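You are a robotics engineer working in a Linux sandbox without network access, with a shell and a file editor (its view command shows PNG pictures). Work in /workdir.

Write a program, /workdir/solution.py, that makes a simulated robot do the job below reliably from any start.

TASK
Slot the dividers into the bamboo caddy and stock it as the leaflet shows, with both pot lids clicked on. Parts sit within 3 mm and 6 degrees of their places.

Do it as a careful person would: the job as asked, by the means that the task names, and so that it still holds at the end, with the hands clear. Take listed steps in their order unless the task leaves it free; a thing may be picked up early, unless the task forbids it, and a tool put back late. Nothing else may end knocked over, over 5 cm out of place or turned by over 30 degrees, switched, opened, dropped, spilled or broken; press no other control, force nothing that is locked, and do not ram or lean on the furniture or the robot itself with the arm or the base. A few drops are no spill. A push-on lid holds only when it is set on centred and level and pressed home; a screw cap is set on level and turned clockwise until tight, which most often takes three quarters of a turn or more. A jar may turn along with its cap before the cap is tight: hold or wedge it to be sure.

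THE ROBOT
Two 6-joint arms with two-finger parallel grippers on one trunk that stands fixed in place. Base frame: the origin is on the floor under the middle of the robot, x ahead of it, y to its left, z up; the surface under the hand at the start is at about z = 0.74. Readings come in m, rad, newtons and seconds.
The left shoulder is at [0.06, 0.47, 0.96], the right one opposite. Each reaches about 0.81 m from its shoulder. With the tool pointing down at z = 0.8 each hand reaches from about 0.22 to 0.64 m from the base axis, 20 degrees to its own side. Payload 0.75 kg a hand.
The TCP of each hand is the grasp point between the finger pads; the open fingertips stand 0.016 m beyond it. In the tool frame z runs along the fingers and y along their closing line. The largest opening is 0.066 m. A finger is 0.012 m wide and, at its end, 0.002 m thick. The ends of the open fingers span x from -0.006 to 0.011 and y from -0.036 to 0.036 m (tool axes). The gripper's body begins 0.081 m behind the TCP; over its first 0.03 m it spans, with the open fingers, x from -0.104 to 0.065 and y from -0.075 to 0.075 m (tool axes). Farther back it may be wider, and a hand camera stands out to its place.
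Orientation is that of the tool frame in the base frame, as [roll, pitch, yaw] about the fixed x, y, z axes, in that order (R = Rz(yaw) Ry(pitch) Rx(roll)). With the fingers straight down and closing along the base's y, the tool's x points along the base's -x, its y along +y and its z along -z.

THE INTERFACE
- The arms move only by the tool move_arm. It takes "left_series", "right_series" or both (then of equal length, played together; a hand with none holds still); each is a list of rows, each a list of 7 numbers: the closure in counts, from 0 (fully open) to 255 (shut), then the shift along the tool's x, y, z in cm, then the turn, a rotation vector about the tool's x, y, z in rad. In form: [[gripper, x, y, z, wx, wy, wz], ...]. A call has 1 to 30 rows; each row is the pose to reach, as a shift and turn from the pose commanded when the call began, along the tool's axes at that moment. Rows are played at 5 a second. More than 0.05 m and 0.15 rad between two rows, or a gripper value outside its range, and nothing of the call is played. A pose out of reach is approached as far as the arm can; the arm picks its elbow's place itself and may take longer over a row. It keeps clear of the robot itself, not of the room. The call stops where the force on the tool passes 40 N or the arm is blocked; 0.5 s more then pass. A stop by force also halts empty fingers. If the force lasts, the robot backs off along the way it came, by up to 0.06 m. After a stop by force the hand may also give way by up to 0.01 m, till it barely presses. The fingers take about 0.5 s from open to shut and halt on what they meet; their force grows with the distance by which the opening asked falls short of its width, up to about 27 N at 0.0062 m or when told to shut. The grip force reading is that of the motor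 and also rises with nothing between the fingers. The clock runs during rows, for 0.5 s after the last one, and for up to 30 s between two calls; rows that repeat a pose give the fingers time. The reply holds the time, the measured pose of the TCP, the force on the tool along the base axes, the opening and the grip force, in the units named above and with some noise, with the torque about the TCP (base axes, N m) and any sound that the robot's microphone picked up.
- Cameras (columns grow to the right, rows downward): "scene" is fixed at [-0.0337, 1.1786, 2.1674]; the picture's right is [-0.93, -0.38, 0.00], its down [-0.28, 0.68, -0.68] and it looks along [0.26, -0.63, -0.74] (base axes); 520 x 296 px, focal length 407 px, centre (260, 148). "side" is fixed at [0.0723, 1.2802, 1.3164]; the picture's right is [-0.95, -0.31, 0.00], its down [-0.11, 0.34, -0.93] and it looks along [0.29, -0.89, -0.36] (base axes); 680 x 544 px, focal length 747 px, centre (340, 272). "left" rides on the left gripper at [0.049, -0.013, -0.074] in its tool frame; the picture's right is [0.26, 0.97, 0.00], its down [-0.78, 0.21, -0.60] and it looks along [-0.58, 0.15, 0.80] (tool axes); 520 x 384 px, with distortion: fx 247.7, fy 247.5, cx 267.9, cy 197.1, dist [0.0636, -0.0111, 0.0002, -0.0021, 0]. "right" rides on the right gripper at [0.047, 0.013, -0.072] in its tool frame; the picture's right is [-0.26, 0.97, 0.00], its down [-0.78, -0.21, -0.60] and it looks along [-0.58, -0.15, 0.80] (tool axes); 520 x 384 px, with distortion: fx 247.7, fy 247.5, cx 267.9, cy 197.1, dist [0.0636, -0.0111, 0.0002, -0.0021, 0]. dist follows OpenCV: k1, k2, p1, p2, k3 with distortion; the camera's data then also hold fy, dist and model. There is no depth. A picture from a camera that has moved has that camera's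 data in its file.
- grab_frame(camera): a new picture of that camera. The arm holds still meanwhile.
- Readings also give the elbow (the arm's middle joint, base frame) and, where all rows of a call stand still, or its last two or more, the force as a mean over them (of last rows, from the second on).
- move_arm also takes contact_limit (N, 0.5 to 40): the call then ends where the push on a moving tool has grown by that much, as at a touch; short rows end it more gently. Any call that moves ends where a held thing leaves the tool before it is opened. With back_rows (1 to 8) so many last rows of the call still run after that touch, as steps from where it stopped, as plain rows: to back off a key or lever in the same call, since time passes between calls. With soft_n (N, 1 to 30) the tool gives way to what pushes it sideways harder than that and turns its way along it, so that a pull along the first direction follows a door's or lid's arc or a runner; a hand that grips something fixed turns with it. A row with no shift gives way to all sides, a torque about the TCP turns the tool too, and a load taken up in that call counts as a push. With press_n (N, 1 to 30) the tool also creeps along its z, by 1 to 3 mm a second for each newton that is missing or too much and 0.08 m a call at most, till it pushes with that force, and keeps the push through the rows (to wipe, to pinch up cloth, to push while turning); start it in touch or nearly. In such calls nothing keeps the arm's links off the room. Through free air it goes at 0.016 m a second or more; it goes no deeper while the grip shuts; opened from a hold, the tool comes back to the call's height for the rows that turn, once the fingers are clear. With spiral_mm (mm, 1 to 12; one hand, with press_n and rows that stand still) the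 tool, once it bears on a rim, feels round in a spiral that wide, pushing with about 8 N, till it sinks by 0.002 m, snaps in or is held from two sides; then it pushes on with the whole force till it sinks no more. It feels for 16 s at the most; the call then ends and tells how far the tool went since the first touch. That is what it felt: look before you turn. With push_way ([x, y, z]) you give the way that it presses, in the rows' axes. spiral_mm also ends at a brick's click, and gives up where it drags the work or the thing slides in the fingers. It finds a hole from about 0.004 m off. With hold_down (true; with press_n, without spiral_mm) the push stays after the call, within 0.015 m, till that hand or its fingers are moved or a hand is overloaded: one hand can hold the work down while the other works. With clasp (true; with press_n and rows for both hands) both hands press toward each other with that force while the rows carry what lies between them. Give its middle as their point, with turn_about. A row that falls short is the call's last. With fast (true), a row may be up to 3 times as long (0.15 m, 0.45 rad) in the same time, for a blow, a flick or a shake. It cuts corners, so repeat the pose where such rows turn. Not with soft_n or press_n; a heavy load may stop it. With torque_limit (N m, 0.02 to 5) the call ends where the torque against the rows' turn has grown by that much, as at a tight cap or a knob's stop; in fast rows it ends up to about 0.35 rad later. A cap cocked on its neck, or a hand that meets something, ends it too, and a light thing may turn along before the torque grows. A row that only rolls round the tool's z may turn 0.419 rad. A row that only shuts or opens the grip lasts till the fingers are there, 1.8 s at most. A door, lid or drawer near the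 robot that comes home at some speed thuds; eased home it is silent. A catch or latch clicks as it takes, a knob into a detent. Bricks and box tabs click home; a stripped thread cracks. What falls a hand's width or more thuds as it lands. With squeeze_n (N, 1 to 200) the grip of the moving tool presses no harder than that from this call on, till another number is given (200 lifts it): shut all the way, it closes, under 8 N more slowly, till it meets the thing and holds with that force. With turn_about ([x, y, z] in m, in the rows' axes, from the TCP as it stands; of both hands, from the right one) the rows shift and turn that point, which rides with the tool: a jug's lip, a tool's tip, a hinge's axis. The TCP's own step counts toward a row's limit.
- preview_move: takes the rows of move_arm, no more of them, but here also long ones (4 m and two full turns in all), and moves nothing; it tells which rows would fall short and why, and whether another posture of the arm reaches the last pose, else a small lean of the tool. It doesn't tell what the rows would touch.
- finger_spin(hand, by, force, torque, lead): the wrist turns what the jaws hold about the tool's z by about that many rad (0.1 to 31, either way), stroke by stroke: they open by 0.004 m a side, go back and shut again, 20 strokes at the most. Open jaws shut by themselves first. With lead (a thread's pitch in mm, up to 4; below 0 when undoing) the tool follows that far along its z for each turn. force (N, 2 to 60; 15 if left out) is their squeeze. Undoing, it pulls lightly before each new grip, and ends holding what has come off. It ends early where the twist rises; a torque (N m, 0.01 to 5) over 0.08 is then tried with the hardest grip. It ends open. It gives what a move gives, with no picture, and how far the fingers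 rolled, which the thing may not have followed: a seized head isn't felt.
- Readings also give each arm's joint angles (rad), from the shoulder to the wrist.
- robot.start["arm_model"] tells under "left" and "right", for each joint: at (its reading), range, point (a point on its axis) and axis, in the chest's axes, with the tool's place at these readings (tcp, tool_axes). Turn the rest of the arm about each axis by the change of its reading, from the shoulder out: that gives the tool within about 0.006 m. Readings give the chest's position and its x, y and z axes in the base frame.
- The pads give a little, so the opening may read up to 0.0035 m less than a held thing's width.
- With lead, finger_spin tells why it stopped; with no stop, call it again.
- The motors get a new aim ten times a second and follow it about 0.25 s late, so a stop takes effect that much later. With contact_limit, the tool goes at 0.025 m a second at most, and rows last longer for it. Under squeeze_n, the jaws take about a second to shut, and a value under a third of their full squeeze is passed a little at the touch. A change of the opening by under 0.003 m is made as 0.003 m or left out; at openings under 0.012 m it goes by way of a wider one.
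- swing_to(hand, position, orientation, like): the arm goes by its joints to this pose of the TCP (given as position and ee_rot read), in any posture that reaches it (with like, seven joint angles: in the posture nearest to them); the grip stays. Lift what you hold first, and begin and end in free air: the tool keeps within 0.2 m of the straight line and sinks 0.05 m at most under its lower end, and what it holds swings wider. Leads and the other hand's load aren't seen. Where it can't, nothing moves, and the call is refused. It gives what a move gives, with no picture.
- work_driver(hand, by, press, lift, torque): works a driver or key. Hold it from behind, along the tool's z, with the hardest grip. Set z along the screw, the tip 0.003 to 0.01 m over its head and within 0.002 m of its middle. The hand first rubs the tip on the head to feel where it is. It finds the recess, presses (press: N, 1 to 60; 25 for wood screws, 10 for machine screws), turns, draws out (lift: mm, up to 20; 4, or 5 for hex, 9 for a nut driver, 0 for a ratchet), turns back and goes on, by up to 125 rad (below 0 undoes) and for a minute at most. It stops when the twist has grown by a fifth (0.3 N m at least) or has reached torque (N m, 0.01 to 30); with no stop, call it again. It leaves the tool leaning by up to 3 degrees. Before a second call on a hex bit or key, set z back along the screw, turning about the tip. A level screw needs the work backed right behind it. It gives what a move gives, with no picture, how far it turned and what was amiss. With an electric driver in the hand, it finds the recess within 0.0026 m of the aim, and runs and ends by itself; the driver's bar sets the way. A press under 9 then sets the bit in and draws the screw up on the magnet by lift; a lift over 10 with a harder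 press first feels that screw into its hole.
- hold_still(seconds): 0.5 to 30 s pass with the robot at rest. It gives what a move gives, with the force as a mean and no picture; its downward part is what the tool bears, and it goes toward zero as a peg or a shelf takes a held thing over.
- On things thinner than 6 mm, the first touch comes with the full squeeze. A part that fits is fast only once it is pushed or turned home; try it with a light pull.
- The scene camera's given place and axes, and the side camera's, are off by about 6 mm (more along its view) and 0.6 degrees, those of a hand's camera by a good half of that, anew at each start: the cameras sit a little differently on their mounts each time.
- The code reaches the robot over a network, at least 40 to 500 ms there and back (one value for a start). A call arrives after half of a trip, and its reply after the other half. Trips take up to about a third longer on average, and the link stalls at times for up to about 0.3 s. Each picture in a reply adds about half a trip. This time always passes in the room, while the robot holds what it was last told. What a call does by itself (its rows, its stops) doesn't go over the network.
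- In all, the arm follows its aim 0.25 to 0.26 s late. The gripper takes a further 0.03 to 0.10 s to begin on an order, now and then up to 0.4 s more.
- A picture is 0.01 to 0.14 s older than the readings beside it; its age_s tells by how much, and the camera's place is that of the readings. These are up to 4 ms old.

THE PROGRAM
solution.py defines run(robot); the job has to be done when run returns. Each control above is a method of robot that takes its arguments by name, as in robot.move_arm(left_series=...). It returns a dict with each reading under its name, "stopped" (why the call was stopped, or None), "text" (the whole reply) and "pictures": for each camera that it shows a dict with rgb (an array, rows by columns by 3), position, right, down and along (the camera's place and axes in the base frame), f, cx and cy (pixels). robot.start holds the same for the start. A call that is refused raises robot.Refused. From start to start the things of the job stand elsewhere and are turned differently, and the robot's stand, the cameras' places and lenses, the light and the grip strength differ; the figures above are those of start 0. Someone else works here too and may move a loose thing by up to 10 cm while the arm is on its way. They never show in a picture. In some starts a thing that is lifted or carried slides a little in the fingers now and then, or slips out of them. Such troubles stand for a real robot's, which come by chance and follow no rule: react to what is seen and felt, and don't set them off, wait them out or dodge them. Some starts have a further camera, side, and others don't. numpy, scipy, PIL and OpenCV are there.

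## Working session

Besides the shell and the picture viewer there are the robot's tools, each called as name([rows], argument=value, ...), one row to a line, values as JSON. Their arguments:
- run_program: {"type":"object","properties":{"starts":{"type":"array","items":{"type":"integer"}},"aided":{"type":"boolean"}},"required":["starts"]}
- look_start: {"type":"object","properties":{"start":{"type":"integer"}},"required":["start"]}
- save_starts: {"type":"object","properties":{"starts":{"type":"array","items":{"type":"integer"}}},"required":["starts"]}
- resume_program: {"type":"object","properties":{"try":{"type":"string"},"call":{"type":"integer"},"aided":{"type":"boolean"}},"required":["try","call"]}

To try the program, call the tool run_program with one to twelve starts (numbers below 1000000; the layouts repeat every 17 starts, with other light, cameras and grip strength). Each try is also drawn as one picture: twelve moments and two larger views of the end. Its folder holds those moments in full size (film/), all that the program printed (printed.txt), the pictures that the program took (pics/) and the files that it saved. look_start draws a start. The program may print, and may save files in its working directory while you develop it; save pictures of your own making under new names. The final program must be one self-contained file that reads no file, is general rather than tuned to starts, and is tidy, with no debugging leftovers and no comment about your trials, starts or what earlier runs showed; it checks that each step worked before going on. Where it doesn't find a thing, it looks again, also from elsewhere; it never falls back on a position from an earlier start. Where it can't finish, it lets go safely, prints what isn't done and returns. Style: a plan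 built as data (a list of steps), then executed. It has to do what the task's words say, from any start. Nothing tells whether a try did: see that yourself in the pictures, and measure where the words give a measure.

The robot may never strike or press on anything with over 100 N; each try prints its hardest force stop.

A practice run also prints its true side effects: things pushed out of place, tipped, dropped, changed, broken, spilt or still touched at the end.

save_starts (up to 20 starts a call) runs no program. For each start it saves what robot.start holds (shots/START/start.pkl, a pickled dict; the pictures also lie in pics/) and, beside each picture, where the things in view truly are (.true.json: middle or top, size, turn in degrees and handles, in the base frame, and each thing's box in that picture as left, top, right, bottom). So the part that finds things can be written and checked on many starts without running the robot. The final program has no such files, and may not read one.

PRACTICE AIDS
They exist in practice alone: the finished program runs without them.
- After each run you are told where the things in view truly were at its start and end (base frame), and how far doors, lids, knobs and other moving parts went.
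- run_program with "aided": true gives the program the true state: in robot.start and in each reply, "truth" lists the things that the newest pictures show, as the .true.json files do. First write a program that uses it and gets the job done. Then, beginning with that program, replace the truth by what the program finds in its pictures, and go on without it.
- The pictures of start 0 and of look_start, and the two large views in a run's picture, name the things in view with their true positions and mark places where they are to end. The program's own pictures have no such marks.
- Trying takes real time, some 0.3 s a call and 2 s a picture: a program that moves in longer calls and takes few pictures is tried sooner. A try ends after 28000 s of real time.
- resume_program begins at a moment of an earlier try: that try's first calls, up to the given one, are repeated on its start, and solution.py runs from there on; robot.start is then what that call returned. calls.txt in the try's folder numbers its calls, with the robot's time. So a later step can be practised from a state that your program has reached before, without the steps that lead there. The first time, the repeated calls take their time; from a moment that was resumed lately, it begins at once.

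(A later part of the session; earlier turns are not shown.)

```bash
cd /workdir && cat src/d_search.py src/e_arm.py
```

```text
# ---------------------------------------------------------- finding things

ON_TABLE = spread(4, 0.2, 0.05, 4)
IN_REST = np.array([2 * MM, 0.4 * MM, 0.2 * MM, 2 * DEG, 0.1 * DEG, 0.3 * DEG])
YAW_PERIOD = {"box": 90, "divider": 180, "rest": 180, "caddy": 180}


def coverage(world, view, height):
    """How well a picture shows each cell of the level grid at a height."""
    camera = world.camera(view)
    clear = view.framed.copy()
    for blind in [view.hand] + view.blinds:
        clear &= ~view.outline(blind.shape, inverse(camera) @ world.pose(blind, view), margin=4)
    away = np.dstack([GRID_X, GRID_Y, np.full(GRID_X.shape, height)]) - camera[:3, 3]
    return view.from_above(clear, camera, height) * (away @ camera[:3, Z] > 0.03) * np.minimum(0.25 / length(away), 1) ** 3


def colour_layers(world, colour, views, heights):
    """For each cell of the level grid at each height, how far the pictures agree that it has the colour."""
    layers = np.zeros((2,) + GRID_X.shape + (len(heights),), np.float32)
    for view in views:
        likeness = view.likeness(colour)
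        for level, height in enumerate(TABLE_Z + heights):
            weight = coverage(world, view, height)
            layers[..., level] += (view.from_above(likeness, world.camera(view), height) - 0.4) * weight, weight
    return layers[0] / (layers[1] + 0.03)


def rim_scores(world, shape, views):
    """For each cell of the level grid, how clearly the pictures show a pot's round rim about it."""
    height, lines, weights = TABLE_Z + shape.height, 0, 0.03
    for view in views:
        laid = view.from_above(tones(view.rgb)[..., 0], world.camera(view), height, fine=3)
        slope = cv2.Scharr(laid, -1, 1, 0) + 1j * cv2.Scharr(laid, -1, 0, 1)
        line = (slope ** 2 / (np.abs(slope) ** 2 + 1)).reshape(len(GRID_X), 3, -1, 3).mean((1, 3))
        weight = coverage(world, view, height)
        lines, weights = lines + line * weight, weights + weight
    steps = np.arange(-7, 8) * GRID
    spoke = steps + 1j * steps[:, None]
    ring = np.exp(-0.5 * ((np.abs(spoke) - shape.high[X] + MM) / (2 * MM)) ** 2)
    ring = ring / ring.sum() * np.exp(2j * np.angle(spoke))
    return sum(cv2.filter2D(part(lines / weights), -1, part(ring)) for part in (np.real, np.imag))


def stencil(world, thing, heights, yaw):
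    """Weights that count a thing's cross sections for it and the band round them against it."""
    parts = world.riders(thing) if thing.kind == "rest" else []
    cells = int(max(part.shape.radius for part in parts + [thing]) / GRID) + 6
    steps = np.arange(-cells, cells + 1) * GRID
    points = np.stack(np.meshgrid(steps, steps, heights), -1) @ about(Z, yaw)[:3, :3]
    gap = np.min([thing.shape.distance(points)] + [p.shape.distance(place(inverse(p.base), points)) for p in parts], 0)
    if thing.kind == "caddy":
        gap = (np.abs(points[..., :2]) - thing.shape.high[:2]).max(-1)
    inside, band = np.clip(0.5 - gap / GRID, 0, 1), (gap > 4 * MM) & (gap < 16 * MM)
    return (inside / inside.sum() - band / band.sum()).astype(np.float32)


def shape_scores(world, thing, views):
    """For each cell of the level grid, how well a thing's colour fills its shape there, and at which yaw."""
    top = 0.042 if thing.kind == "rest" and world.riders(thing) else min(thing.shape.height, 0.09)
    heights = top * np.array([0.2, 0.45, 0.7, 0.92])
    layers = colour_layers(world, thing.colour, views, heights)
    yaws = np.arange(0, YAW_PERIOD.get(thing.kind, 1), 4 if thing.shape.radius > 0.05 else 10) * DEG
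    if thing.kind == "leaflet":
        yaws = np.arange(-130, -50, 5) * DEG
    scores = []
    for yaw in yaws:
        weights = stencil(world, thing, heights, yaw)
        rim = len(weights) // 2
        scores.append(cv2.matchTemplate(np.pad(layers, ((rim, rim), (rim, rim), (0, 0))), weights, cv2.TM_CCORR))
    return np.max(scores, 0), yaws[np.argmax(scores, 0)]


def candidates(world, thing, views, around=None, reach=np.inf):
    """Free poses on the table at which the pictures may show a thing, the best first."""
    if thing.colour == "black":
        scores, yaws = rim_scores(world, thing.shape, views), np.zeros(GRID_X.shape)
    else:
        scores, yaws = shape_scores(world, thing, views)
    cells = np.dstack([GRID_X, GRID_Y, np.full(GRID_X.shape, TABLE_Z)])
    free = (length(cells[..., :2] - (0 if around is None else around[:2])) < reach) & (GRID_X > 0.17)
    for other in world.found():
        if other.carrier is None:
            free &= (np.abs(place(inverse(world.pose(other)), cells)[..., :2]) > other.shape.high[:2] + 0.008).any(-1)
    for _ in range(4):
        cell = np.unravel_index((scores * free).argmax(), scores.shape)
        if scores[cell] * free[cell] < 0.08:
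            return
        yield on_table(GRID_X[cell], GRID_Y[cell], yaws[cell])
        free &= length(cells - cells[cell]) > 0.025


def clearest(world, things, views):
    """The pictures that show some things, those first that show most of them from nearest."""
    def worth(view):
        share = np.mean([world.shows(view, thing, thing.shape.points[::3])[1].mean() for thing in things])
        return share / length(world.camera(view)[:3, 3] - world.pose(things[0])[:3, 3])
    worths = np.array([worth(view) for view in views])
    return [views[i] for i in np.argsort(-worths) if worths[i] > 0.25]


def identify(world, thing, views, around=None, reach=np.inf):
    """Find a thing, with whatever it carries: the first candidate whose edges the pictures bear out."""
    thing.base, thing.carrier = None, None
    before = world.state.copy(), world.cov.copy()
    for pose in candidates(world, thing, views, around, reach):
        if thing.last is not None:
            period = YAW_PERIOD.get(thing.kind, 1) * DEG
            pose = pose @ about(Z, period * np.round((yaw_of(thing.last) - yaw_of(pose)) / period))
        world.put(thing, pose, ON_TABLE)
        group = [thing] + world.riders(thing)
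        supports = [np.mean(list(world.measure(view, group).values()) or [0]) for view in clearest(world, group, views)[:5]]
        if len(supports) >= 2 and np.median(supports) > 0.5:
            return True
        thing.base = None
        world.state, world.cov = (part.copy() for part in before)
    return False


def calibrate(world, caddy, views):
    """Learn both arms' errors from pictures of the caddy; the second pass starts from the first one's result."""
    fresh = world.cov.copy()
    for doubt in (spread(15, 0.3, 0.05, 4), spread(8, 0.3, 0.05, 2)):
        world.cov = fresh.copy()
        world.put(caddy, world.pose(caddy), doubt)
        supports = {side: [0] for side in SIDES}
        for view in clearest(world, [caddy], views):
            supports[view.side].append(world.measure(view, [caddy]).get(caddy, 0))
    return all(np.sum(np.array(own) > 0.6) >= 3 for own in supports.values())


def surface_tones(world, thing, points, normals, views):
    """The tones that each picture shows at points on a thing's surface, and how well it sees them."""
    seen, weights = [], []
    for view in views:
        pixels, visible = world.shows(view, thing, points)
        away = (inverse(world.pose(thing, view)) @ world.camera(view))[:3, 3] - points
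        seen.append(tones(view.sample(view.rgb, pixels[None])[0]))
        weights.append(visible * np.maximum((unit(away) * normals).sum(1) - 0.15, 0) / length(away))
    return np.array(seen), np.array(weights)


def plate_ahead(world, caddy, views):
    """Evidence that the caddy's dark plate, not plain bamboo, is on its -y side; below zero for +y."""
    x, side, z = combinations(np.arange(-30, 31, 6), (-1, 1), (20, 24, 30, 34))
    points = np.column_stack([x, 58.5 * side, z]) * MM
    seen, weights = surface_tones(world, caddy, points, np.outer(side, (0, 1, 0)), views)
    plate_like = np.clip((0.3 - seen[..., 2] - seen[..., 1] / 2) / 0.25, -1, 1)
    return (weights * plate_like * -side).sum() / len(points)


def print_azimuth(world, thing, views):
    """Where the print is on a bottle or pot, as an angle round its own axis; None if no picture shows it."""
    angles = np.arange(180) * 2 * DEG
    half, heights = (60 * DEG, (26, 34, 46, 54)) if thing.kind == "bottle" else (42 * DEG, (42, 44, 46, 30, 33, 36))
    angle, z = combinations(angles, np.array(heights) * MM)
    normals = np.column_stack([np.cos(angle), np.sin(angle), 0 * z])
    seen, weights = surface_tones(world, thing, normals * thing.shape.high[X] + np.outer(z, (0, 0, 1)), normals, views)
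    seen, weights = seen.reshape(len(views), 180, -1, 3), weights.reshape(len(views), 180, -1) ** 4
    if thing.kind == "bottle":
        body, label = tones(np.array([COLOURS[thing.colour], COLOURS["white"]]))[:, 1:]
        inked = np.clip((seen[..., 1:] - body) @ (label - body) / length(label - body) ** 2, 0, 1)
        inked, weights = (inked * weights).sum((0, 2)), weights.sum((0, 2))
    else:
        darker = seen[..., 3:, 0].mean(-1) - seen[..., :3, 0].mean(-1)
        inked = np.clip(darker / 0.12 if thing.colour == "white" else -darker / 0.25, -0.5, 1.5)
        inked, weights = (inked * weights.min(-1)).sum(0), weights.min(-1).sum(0)
    vote = (inked - 0.5 * weights) / (weights + 0.3)
    scores = (np.abs(wrap(angles[:, None] - angles)) <= half) @ vote
    return angles[scores.argmax()] if scores.max() > 3 else None

# -------------------------------------------------------------------- arms

STIFFNESS = np.array([43, 265, 227, 10.4, 37.5, 10.4])  # N m for each rad
DROOP = np.array([0, 0.3, 0.45, 0, 0, 0]) * DEG
FRICTION = np.array([0.15, 0.2, 0.48, 0.19, 0.22, 0.15]) * DEG
LOAD_FRICTION = np.array([0, 2.15, 0, 0, 0, 0]) * DEG   # for each metre of reach
LANDING = np.array([0.07, 0.07, 0.15, 0.17, 0.17, 0.17]) * DEG  # the scatter of where a joint comes to rest
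RUN_UP = np.array([0.35, 0.4, 0.5, 0.7, 0.7, 0.7]) * DEG
LEARNING = np.array([0.35, 0.6, 0.35, 0.3, 0.3, 0.3])
SMALLEST_MOVE = 0.015 * DEG
JOINT_CHOICES = np.array(list(itertools.product((0, 1), repeat=6)))[1:]
LIFTING_JOINT = 1
ROUGHLY = spread(1, 1.5, 1, 1)
FULL_OPENING = 66 * MM


class Trouble(Exception):
    """Something went wrong that calls for another look and another try."""


def jacobian(side, joints, held):
    """How a frame that rides with the tool shifts and turns with each joint, in its own axes."""
    poses = forward(side, joints + 1e-4 * np.eye(7, 6)) @ held
    return step_of(inverse(poses[6]) @ poses[:6]).T / 1e-4


def sparing_move(slopes, offset):
    """A move that makes up for an offset of the joints. A joint at rest stays put, so few joints land best."""
    moves = -np.linalg.pinv(slopes * JOINT_CHOICES[:, None]) @ slopes @ offset * JOINT_CHOICES
    left_over = length((offset + moves) @ slopes.T)
    return moves[(6 * left_over ** 2 + JOINT_CHOICES @ length(slopes.T * LANDING[:, None]) ** 2).argmin()]


def densified(side, path, shift, turn):
    """A path of joint angles after its first point, in steps that move the tool so far at most."""
    rows = []
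    for start, end in zip(path, path[1:]):
        tools = forward(side, np.linspace(start, end, 9))
        steps = step_of(inverse(tools[:-1]) @ tools[1:])
        count = 8 * max(length(steps[:, :3]).max() / shift, length(steps[:, 3:]).max() / turn)
        rows += list(np.linspace(start, end, int(count) + 2)[1:])
    return np.array(rows)


class Arm:
    """One arm. It aims past its joints' droop and friction, and learns both as it moves."""

    def __init__(self, robot, side, world):
        self.robot, self.side, self.world = robot, side, world
        self.counts, self.way, self.learnt, self.biases = 0, np.zeros(6), np.zeros((2, 6)), [np.zeros(6)]
        self.read(robot.start)
        self.mount = inverse(self.reading) @ camera_pose(robot.start["pictures"][side])
        self.aim, self.anchored = self.joints - self.lag(self.joints, self.way), False

    def read(self, reply):
        turn = Rotation.from_euler("xyz", reply[f"{self.side}_ee_rot"]).as_rotvec()
        self.reading = frame(reply[f"{self.side}_position"], turn)
        self.joints = self.world.joints[self.side] = backward(self.side, self.reading @ nudge(np.median(self.biases, 0)))
        self.opening = self.world.openings[self.side] = reply[f"{self.side}_gripper_width"]
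        self.lift = reply[f"{self.side}_contact_force"][Z]

    def picture(self):
        """A new view. The camera's place in it is the finest reading of the hand, so the others are matched to it."""
        picture = self.robot.grab_frame(camera=self.side)["pictures"][self.side]
        view = View(self.side, picture, self.mount, self.opening, self.world.blinds(self.side))
        self.biases.append(step_of(inverse(self.reading) @ forward(self.side, view.joints)))
        self.joints = self.world.joints[self.side] = view.joints
        return view

    def anchor(self):
        """Rows count from the last aim; in free air this makes sure of what that aim is."""
        tool = forward(self.side, self.aim)
        self.read(self.robot.swing_to(hand=self.side, position=tool[:3, 3].tolist(),
                                      orientation=Rotation.from_matrix(tool[:3, :3]).as_euler("xyz").tolist(),
                                      like=np.insert(self.aim, 2, 0).tolist()))
        self.anchored = True

    def lag(self, joints, way):
        """How far the joints rest from their aim, having last turned one way or the other."""
        loaded = LOAD_FRICTION * length((forward(self.side, joints)[:3, 3] - shoulder_of(self.side))[:2])
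        return DROOP + loaded - way * (FRICTION + loaded) + np.where(way > 0, *self.learnt)

    def play(self, aims, **options):
        """Send aims for the joints as rows, and wait for the arm to rest. Gives the text of the replies."""
        aims = [*densified(self.side, [self.aim, *aims], 0.046, 0.14), aims[-1], aims[-1]]
        text = ""
        while aims:
            part, aims = aims[:20], aims[20:]
            rows = step_of(inverse(forward(self.side, self.aim)) @ forward(self.side, np.array(part))) * np.repeat([100, 1], 3)
            reply = self.robot.move_arm(**{f"{self.side}_series": [[self.counts, *row] for row in rows.tolist()]}, **options)
            self.read(reply)
            self.aim, text = part[-1], text + reply["text"]
            if reply["stopped"]:
                self.aim, self.way, self.anchored = self.joints, np.zeros(6), False
                raise Trouble(f"the {self.side} arm was stopped: {reply['stopped']}")
        return text

    def follow(self, path, pace, learn=True):
        """Move the joints through a path, by about pace metres a row; a joint with no way to go is left alone."""
        aims, reached, aim, moved = [], self.joints, self.aim, np.zeros(6, bool)
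        for joints in densified(self.side, [self.joints, *path], pace, 3 * pace):
            moving = np.abs(joints - reached) > SMALLEST_MOVE
            self.way = np.where(moving, np.sign(joints - reached), self.way)
            aim = np.where(moving, joints - self.lag(joints, self.way), aim)
            reached, moved = np.where(moving, joints, reached), moved | moving
            aims.append(aim)
        self.play(aims)
        miss = np.clip(self.joints - reached, -DEG, DEG)
        self.learnt += learn * LEARNING * moved * miss * [self.way > 0, self.way < 0]

    def reach(self, pose, held, limits=ROUGHLY, pace=5 * MM, learn=True):
        """Take a frame that rides with the tool straight to a pose; limits tell what matters. Gives its miss."""
        here = self.world.tool(self.side) @ held
        step = step_of(inverse(here) @ pose)
        shares = np.linspace(0, 1, int(length(step[:3]) / 0.02) + 2)[1:, None]
        path = self.world.joints_for(self.side, here @ nudge(shares * step) @ inverse(held))
        move = sparing_move(jacobian(self.side, path[-1], held) / limits[:, None], self.joints - path[-1])
        self.follow(np.where(move != 0, path + shares * (self.joints + move - path[-1]), self.joints), pace, learn)
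        return step_of(inverse(pose) @ self.world.tool(self.side) @ held)

    def trim(self, pose, held, limits, hover):
        """Hover over a pose, so that a dip takes an upright frame that rides with the tool through it."""
        exact = self.world.joints_for(self.side, pose @ inverse(held))
        slopes = jacobian(self.side, exact, held)
        exact[LIFTING_JOINT] += hover / slopes[Z, LIFTING_JOINT]
        swerve = slopes[:, LIFTING_JOINT] / slopes[Z, LIFTING_JOINT] * (np.arange(6) != Z)
        slopes = (slopes - np.outer(swerve, slopes[Z])) / limits[:, None]
        for tries in range(14):
            if length(slopes @ (self.joints - exact)) < 1.1 + 0.05 * tries:
                return
            move = sparing_move(slopes, self.joints - exact)
            run_up = self.joints + move + RUN_UP * np.sign(slopes[Z] + 1e-9) * (move != 0)
            self.follow([run_up, run_up, self.joints + move], 1.5 * MM)

    def dip(self, depth, held):
        """Lower an upright frame that rides with the tool, by the shoulder alone."""
        turn = -depth / jacobian(self.side, self.joints, held)[Z, LIFTING_JOINT]
        self.follow([self.joints + turn * np.eye(6)[LIFTING_JOINT]], 2 * MM, learn=False)

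    def press(self, held, force):
        """Push an upright frame down, up to a force, and ease off again. Tells whether something clicked."""
        start, harder = self.aim, -3 * jacobian(self.side, self.joints, held)[Z] / STIFFNESS
        for _ in range(14):
            clicked = "click" in self.play([self.aim + harder])
            if clicked or self.lift > force:
                break
        self.play([start])
        return clicked

    def set_fingers(self, opening, squeeze=200):
        self.counts = int(round(255 * np.clip(1 - opening / FULL_OPENING, 0, 1)))
        self.play([self.aim] * 3, squeeze_n=squeeze)
```

```bash
cd /workdir && cat src/f_planning.py src/g_plan.py
```

```text
# ---------------------------------------------------------------- planning

@dataclass(frozen=True)
class Grip:
    """How a kind of thing is held; lengths are in mm."""
    width: float
    squeeze: float   # N
    headings: int    # how many ways round the fingers can take it
    depths: tuple    # of the fingertips under the thing's top, the best first
    offsets: tuple = (0,)


GRIPS = {"divider": Grip(5, 200, 2, (13, 10), (-24, 24)), "bottle": Grip(23, 15, 24, (16.5,)),
         "box": Grip(40, 7, 4, (13, 10, 7.5), (0, -9, 9)), "pot": Grip(40, 12, 24, (14, 10)), "lid": Grip(16, 200, 24, (13.5,))}
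TILTS = np.array([0, 12, 22, 30, 37, 44, 50, 56]) * DEG
FINGERTIP = np.array([(-6, 0, 16), (9, 0, 16)]) * MM
FREE_VIEW = np.array([0, -0.35])  # the way from a camera to the middle of what the fingers leave free
RISE = 0.1
ROOMY = 0.04
DETOUR = 4
PICK_PLAY, RELEASE_PLAY = 10 * MM, 4 * MM


def hand_points(opening):
    points = fingers(round(opening / MM)).skin(4 * MM)
    points = points[(points[:, Z] > -0.02) | (np.arange(len(points)) % 4 == 0)]
    return np.concatenate([points, HAND_BODY.skin(16 * MM)])


def obstacles(world, side):
    """What a hand has to keep clear of."""
    return [thing for thing in world.found() if thing.carrier != side] + world.blinds(side)


def clearance(world, poses, points, things):
    """For each pose of some points, how far they keep from the table and some things, up to ROOMY."""
    spots = place(poses, points)
    gaps = np.minimum(spots[..., Z].min(-1) - TABLE_Z, ROOMY)
    owners, spots = np.repeat(np.arange(len(poses)), len(points)), spots.reshape(-1, 3)
    for thing in things:
        pose = world.pose(thing)
        corners = place(pose, thing.shape.corners)
        near = np.flatnonzero(spots[:, Z] < corners[:, Z].max() + ROOMY)
        for axis in (X, Y):
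            own = spots[near, axis]
            near = near[(own > corners[:, axis].min() - ROOMY) & (own < corners[:, axis].max() + ROOMY)]
        np.minimum.at(gaps, owners[near], thing.shape.distance(place(inverse(pose), spots[near])))
    return gaps


def strain(joints):
    """What a posture costs: more with a nearly straight elbow or wrist, endless beyond the joints' range."""
    straight = np.maximum((60, 32) - joints[..., [2, 4]] / DEG, 0) / 17
    return np.where(((joints > JOINT_LOW) & (joints < JOINT_HIGH)).all(-1), (straight ** 2).sum(-1), np.inf)


def grasps(thing):
    """Tool poses in a thing's frame, by heading and manner, and what each manner costs. The fingers close level."""
    grip = GRIPS[thing.kind]
    heading, tilt, spin, depth, offset = combinations(turns_of(thing), TILTS, (0, np.pi),
                                                      np.array(grip.depths) * MM, np.array(grip.offsets) * MM)
    turn = tool_turn(0, tilt, spin)
    over_tip = -place(turn, FINGERTIP)[..., Z].min(-1)
    holds = (about(Z, heading) @ along(X, offset - (over_tip - depth / 2) * np.tan(tilt))
             @ along(Z, thing.shape.height - depth + over_tip) @ turn)
    cost = (tilt / (35 * DEG)) ** 2 + (depth.max() - depth) / (5 * MM) + np.abs(offset) / (30 * MM)
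    return holds.reshape(grip.headings, -1, 4, 4), cost.reshape(grip.headings, -1)


def squared_up(thing, hold):
    """A tool pose in a thing's frame, as it is once the pads have centred the thing and lie flat on it."""
    closing = unit(hold[:3, Y] * (1, 1, 0))
    closing = closing if thing.kind in ROUND else np.round(closing)
    spot = hold[:3, 3]
    return frame(spot - closing * (closing @ spot), np.cross(hold[:3, Y], closing)) @ frame(-spot) @ hold


def effort(world, side, tools, opening, thing):
    """What it costs a hand to come straight down to each of some poses, and its joints there."""
    joints = world.joints_for(side, tools)
    above = world.joints_for(side, along(Z, RISE) @ tools)
    cost = (strain(joints) + strain(above)) / 2
    cost[np.abs(above - joints).max(-1) > 1] = np.inf
    possible = np.isfinite(cost)
    others = [other for other in world.found() + world.blinds(side)[:1] if other not in [thing] + world.riders(thing)]
    gap = clearance(world, tools[possible], hand_points(opening), others) / MM
    cost[possible] += np.where(gap > 0, (np.maximum(7 - gap, 0) / 3.5) ** 2 + (20 - np.minimum(gap, 20)) / 40, np.inf)
    return cost, joints


@dataclass
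class Transfer:
    """One pick and place: the thing ends at its target, turned about its own axis by turn."""
    cost: float
    side: str = None
    grasp: np.ndarray = None
    turn: float = 0.0
    stopover: tuple = None   # carrier and pose in it, where the thing can't go straight to its place


def turns_of(thing):
    return np.arange(GRIPS[thing.kind].headings) * 2 * np.pi / GRIPS[thing.kind].headings


def transfers(world, thing, source, target):
    """The best way from one pose to another, for each turn at the target that the thing's symmetry allows."""
    grip, (holds, awkward) = GRIPS[thing.kind], grasps(thing)
    best = [Transfer(np.inf)] * grip.headings
    for side in SIDES:
        taking, start = effort(world, side, source @ holds, grip.width * MM + PICK_PLAY, thing)
        if not np.isfinite(taking).any():
            continue
        leaving, end = effort(world, side, target @ holds, grip.width * MM + RELEASE_PLAY, thing)
        for k in range(grip.headings):
            lean = lean_of(forward(side, (start + np.roll(end, -k, 0)) / 2) @ inverse(holds))
            cost = awkward + taking + np.roll(leaving, -k, 0) + np.where(lean < 25 * DEG, (lean / (20 * DEG)) ** 2, np.inf)
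            pick = np.unravel_index(cost.argmin(), cost.shape)
            if cost[pick] < best[k].cost:
                best[k] = Transfer(cost[pick], side, holds[pick], turns_of(thing)[k])
    return best


def stopovers(world, thing):
    """Free places to put a thing down on its way, as carrier and pose in it: slots of the rests, or the table."""
    if thing.kind == "divider":
        slots = [(rest, frame((0, y * MM, REST_FLOOR * MM))) for rest in world.found() if rest.kind == "rest"
                 for y in ((0,) if rest.shape is LONG_REST else (-REST_PITCH, 0, REST_PITCH))]
        return [(rest, slot) for rest, slot in slots if (rest is not thing.carrier)
                and all(length((other.base - slot)[:3, 3]) > 0.02 for other in world.riders(rest))]
    x, y = combinations(np.arange(0.26, 0.6, 0.01), np.arange(-0.45, 0.45, 0.01))
    spots = np.column_stack([x, y, np.full(len(x), TABLE_Z + 8 * MM)])
    room = np.min([other.shape.distance(place(inverse(world.pose(other)), spots))
                   for other in world.found() if other is not thing], 0)
    far = np.hypot(x - SHOULDER[X], np.abs(y) + SHOULDER[Y]) - 2 * np.minimum(room, 0.06) + (room < 0.034)
    places = []
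    while len(places) < 8 and far.min() < 1:
        best = far.argmin()
        places.append(best)
        far += length(spots - spots[best]) < 0.05
    return [(None, on_table(x[i], y[i], yaw * DEG)) for i in places for yaw in ((0, 30, 60) if thing.kind == "box" else (0,))]


def plan_transfer(world, thing, target, facing):
    """The first pick and place of the best way to a target; facing is the cost of ending turned."""
    source = world.pose(thing)
    direct = transfers(world, thing, source, target)
    turned = facing * (np.arange(len(direct)) > 0)
    costs = np.array([way.cost for way in direct]) + turned
    best, least = direct[costs.argmin()], costs.min()
    for carrier, spot in stopovers(world, thing) if least > DETOUR + 1 else ():
        pose = world.place_on(carrier, spot)
        onward = np.array([way.cost for way in transfers(world, thing, pose, target)])
        for k, way in enumerate(transfers(world, thing, source, pose) if DETOUR + onward.min() < least else ()):
            cost = DETOUR + way.cost + (np.roll(onward, k) + turned).min()
            if cost < least:
                best, least, way.stopover = way, cost, (carrier, spot)
    if not np.isfinite(least):
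        raise Trouble(f"no hand can bring the {thing.name} to its place")
    return best


def release_cost(world, thing, poses):
    """What it costs to put a thing down at each of some poses, held as it is."""
    tools = poses @ inverse(world.local(thing))
    return effort(world, thing.carrier, tools, GRIPS[thing.kind].width * MM + RELEASE_PLAY, thing)[0]


def plan_release(world, thing):
    """The easiest free place for a thing that is in a hand, as carrier and pose in it."""
    places = [(carrier, spot @ about(Z, turn)) for carrier, spot in stopovers(world, thing) for turn in turns_of(thing)]
    costs = release_cost(world, thing, np.array([world.place_on(*where) for where in places])) if places else [np.inf]
    if not np.isfinite(np.min(costs)):
        raise Trouble(f"there is nowhere to put the {thing.name} down")
    return places[np.argmin(costs)]


def raised(world, side, joints, points, height):
    """Joints on the way straight up till the points are above a height; the wrist draws in where it has to."""
    tool = world.tool(side, joints)
    rise = max(0, height - place(tool, points)[:, Z].min())
    tools = along(Z, np.linspace(0, rise, 2 + int(rise / 0.02))) @ tool
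    wrists = tools[:, :3, 3] - HAND * tools[:, :3, Z] - shoulder_of(side)
    limit = np.sqrt(max(0.592, length(wrists[0]) + 5 * MM) ** 2 - wrists[:, Z] ** 2)
    tools[:, :2, 3] -= unit(wrists[:, :2]) * np.maximum(length(wrists[:, :2]) - limit, 0)[:, None]
    return world.joints_for(side, tools)[1:] if rise else joints[None]


def route(world, side, goal, points):
    """A path of joint angles that goes up, across and down, high enough to clear everything."""
    start, best = world.joints[side], (-np.inf, None)
    far = length(np.diff(world.tool(side, np.array([start, goal]))[:, :3, 3], axis=0)[0]) + 0.1 * length(goal - start)
    wary = far > 0.12 or len(world.found()) < len(world.things)
    for height in (0, 0.82, 0.86, 0.89, 0.92, 0.96, 1.0)[2 * int(wary):]:
        up, down = (raised(world, side, end, points, height) for end in (start, goal))
        across = world.tool(side, np.linspace(up[-1], down[-1], 4 + int(far / 0.015)))
        gap = clearance(world, across, points, obstacles(world, side)).min()
        best = max(best, (gap, [*up, *down[::-1], goal]), key=lambda option: option[0])
        if gap > min(0.03, 0.008 + 0.1 * far):
            break
    return best[1]


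def sight(world, spots, eyes, things):
    """For each of some eyes, the share of some spots that none of the things hides."""
    seen = np.ones((len(spots), len(eyes)), bool)
    for thing in things:
        back = inverse(world.pose(thing))
        for own, spot in zip(seen, place(back, spots)):
            own &= thing.shape.cast(spot, place(back, eyes) - spot)[0] > 1
    return seen.mean(0)


def viewpoint(world, arm, spots, distance, azimuth, pitch, lowest=0.0):
    """Joints from which an arm's camera sees some spots past its fingers, about from a given way; or None."""
    heading, tilt, spin, farther = combinations(np.arange(12) * 30 * DEG, np.array([0, 15, 30, 45]) * DEG,
                                                np.arange(24) * 15 * DEG, (1, 1.15, 1.3, 1.5))
    tools = tool_turn(heading, tilt, spin)
    cameras = tools @ arm.mount
    rays = cameras[:, :3, :3] @ unit(np.append(FREE_VIEW, 1))
    eyes = spots.mean(0) - distance * farther[:, None] * rays
    tools[:, :3, 3] = eyes - cameras[:, :3, 3]
    joints = world.joints_for(arm.side, tools)
    wanted = np.array([np.sin(pitch) * np.cos(azimuth), np.sin(pitch) * np.sin(azimuth), -np.cos(pitch)])
    cost = (length(rays - wanted) + 0.7 * farther + 0.3 * tilt + 0.05 * np.abs(joints - arm.joints).max(1)
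            + 0.02 * strain(joints))
    wrists_apart = SIDES[arm.side] * (tools - world.tool(OTHER[arm.side]))[:, Y] @ (0, 0, -HAND, 1)
    cost[(tools[:, X, 3] < 0.17) | (length((tools[:, :3, 3] - shoulder_of(arm.side))[:, :2]) < 0.17)
         | (wrists_apart < 0.2)] = np.inf
    things, points = obstacles(world, arm.side), hand_points(FULL_OPENING)
    possible = np.flatnonzero(np.isfinite(cost))
    ahead = (spots - eyes[:, None]) @ cameras[:, :3, :3]
    framed = (np.abs(ahead[..., :2] / ahead[..., Z:] - FREE_VIEW) < (0.85, 0.33)).all(-1)
    cost[possible] -= 2 * sight(world, spots, eyes[possible], things) + 2 * framed[possible].mean(1)
    for batch in np.array_split(np.argsort(cost)[:1200], 12):
        hand = place(tools[batch], points)
        good = (np.isfinite(cost[batch]) & (hand[..., Z].min(1) > lowest)
                & (clearance(world, tools[batch], points, things) > 0.025))
        if not any(thing.kind == "leaflet" for thing in world.found()):
            good &= (hand[..., X] - 0.6 * (hand[..., Z] - TABLE_Z)).max(1) < 0.55
        if good.any():
            return joints[batch[good.argmax()]]
    return None

# ----------------------------------------------------------------- the job

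@dataclass(frozen=True)
class Step:
    """Put a part (any one whose name begins so) at x, y, z in mm and a yaw in degrees on its base."""
    part: str
    base: str
    place: tuple

    @property
    def seat(self):
        return frame(np.array(self.place[:3]) * MM, (0, 0, self.place[3] * DEG))


def cell(column, row):
    """A compartment, counted from the left as seen from the plate."""
    return (column - 2.5) * PITCH, {"front": -0.5, "back": 0.5}[row] * PITCH, FLOOR, 0


PLAN = [
    Step("long divider", "caddy", (0, 0, FLOOR, 0)),
    Step("short divider", "caddy", (-PITCH, 0, FLOOR, 90)),
    Step("short divider", "caddy", (0, 0, FLOOR, 90)),
    Step("short divider", "caddy", (PITCH, 0, FLOOR, 90)),
    Step("shampoo", "caddy", cell(1, "back")),
    Step("conditioner", "caddy", cell(2, "back")),
    Step("shower gel", "caddy", cell(3, "back")),
    Step("lotion", "caddy", cell(4, "back")),
    Step("shower cap box", "caddy", cell(2, "front")),
    Step("bath cube box", "caddy", cell(3, "front")),
    Step("swab pot", "caddy", cell(1, "front")),
    Step("pad pot", "caddy", cell(4, "front")),
    Step("lid", "swab pot", (0, 0, 58 - PLUG, 0)),
    Step("lid", "pad pot", (0, 0, 58 - PLUG, 0)),
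]
```

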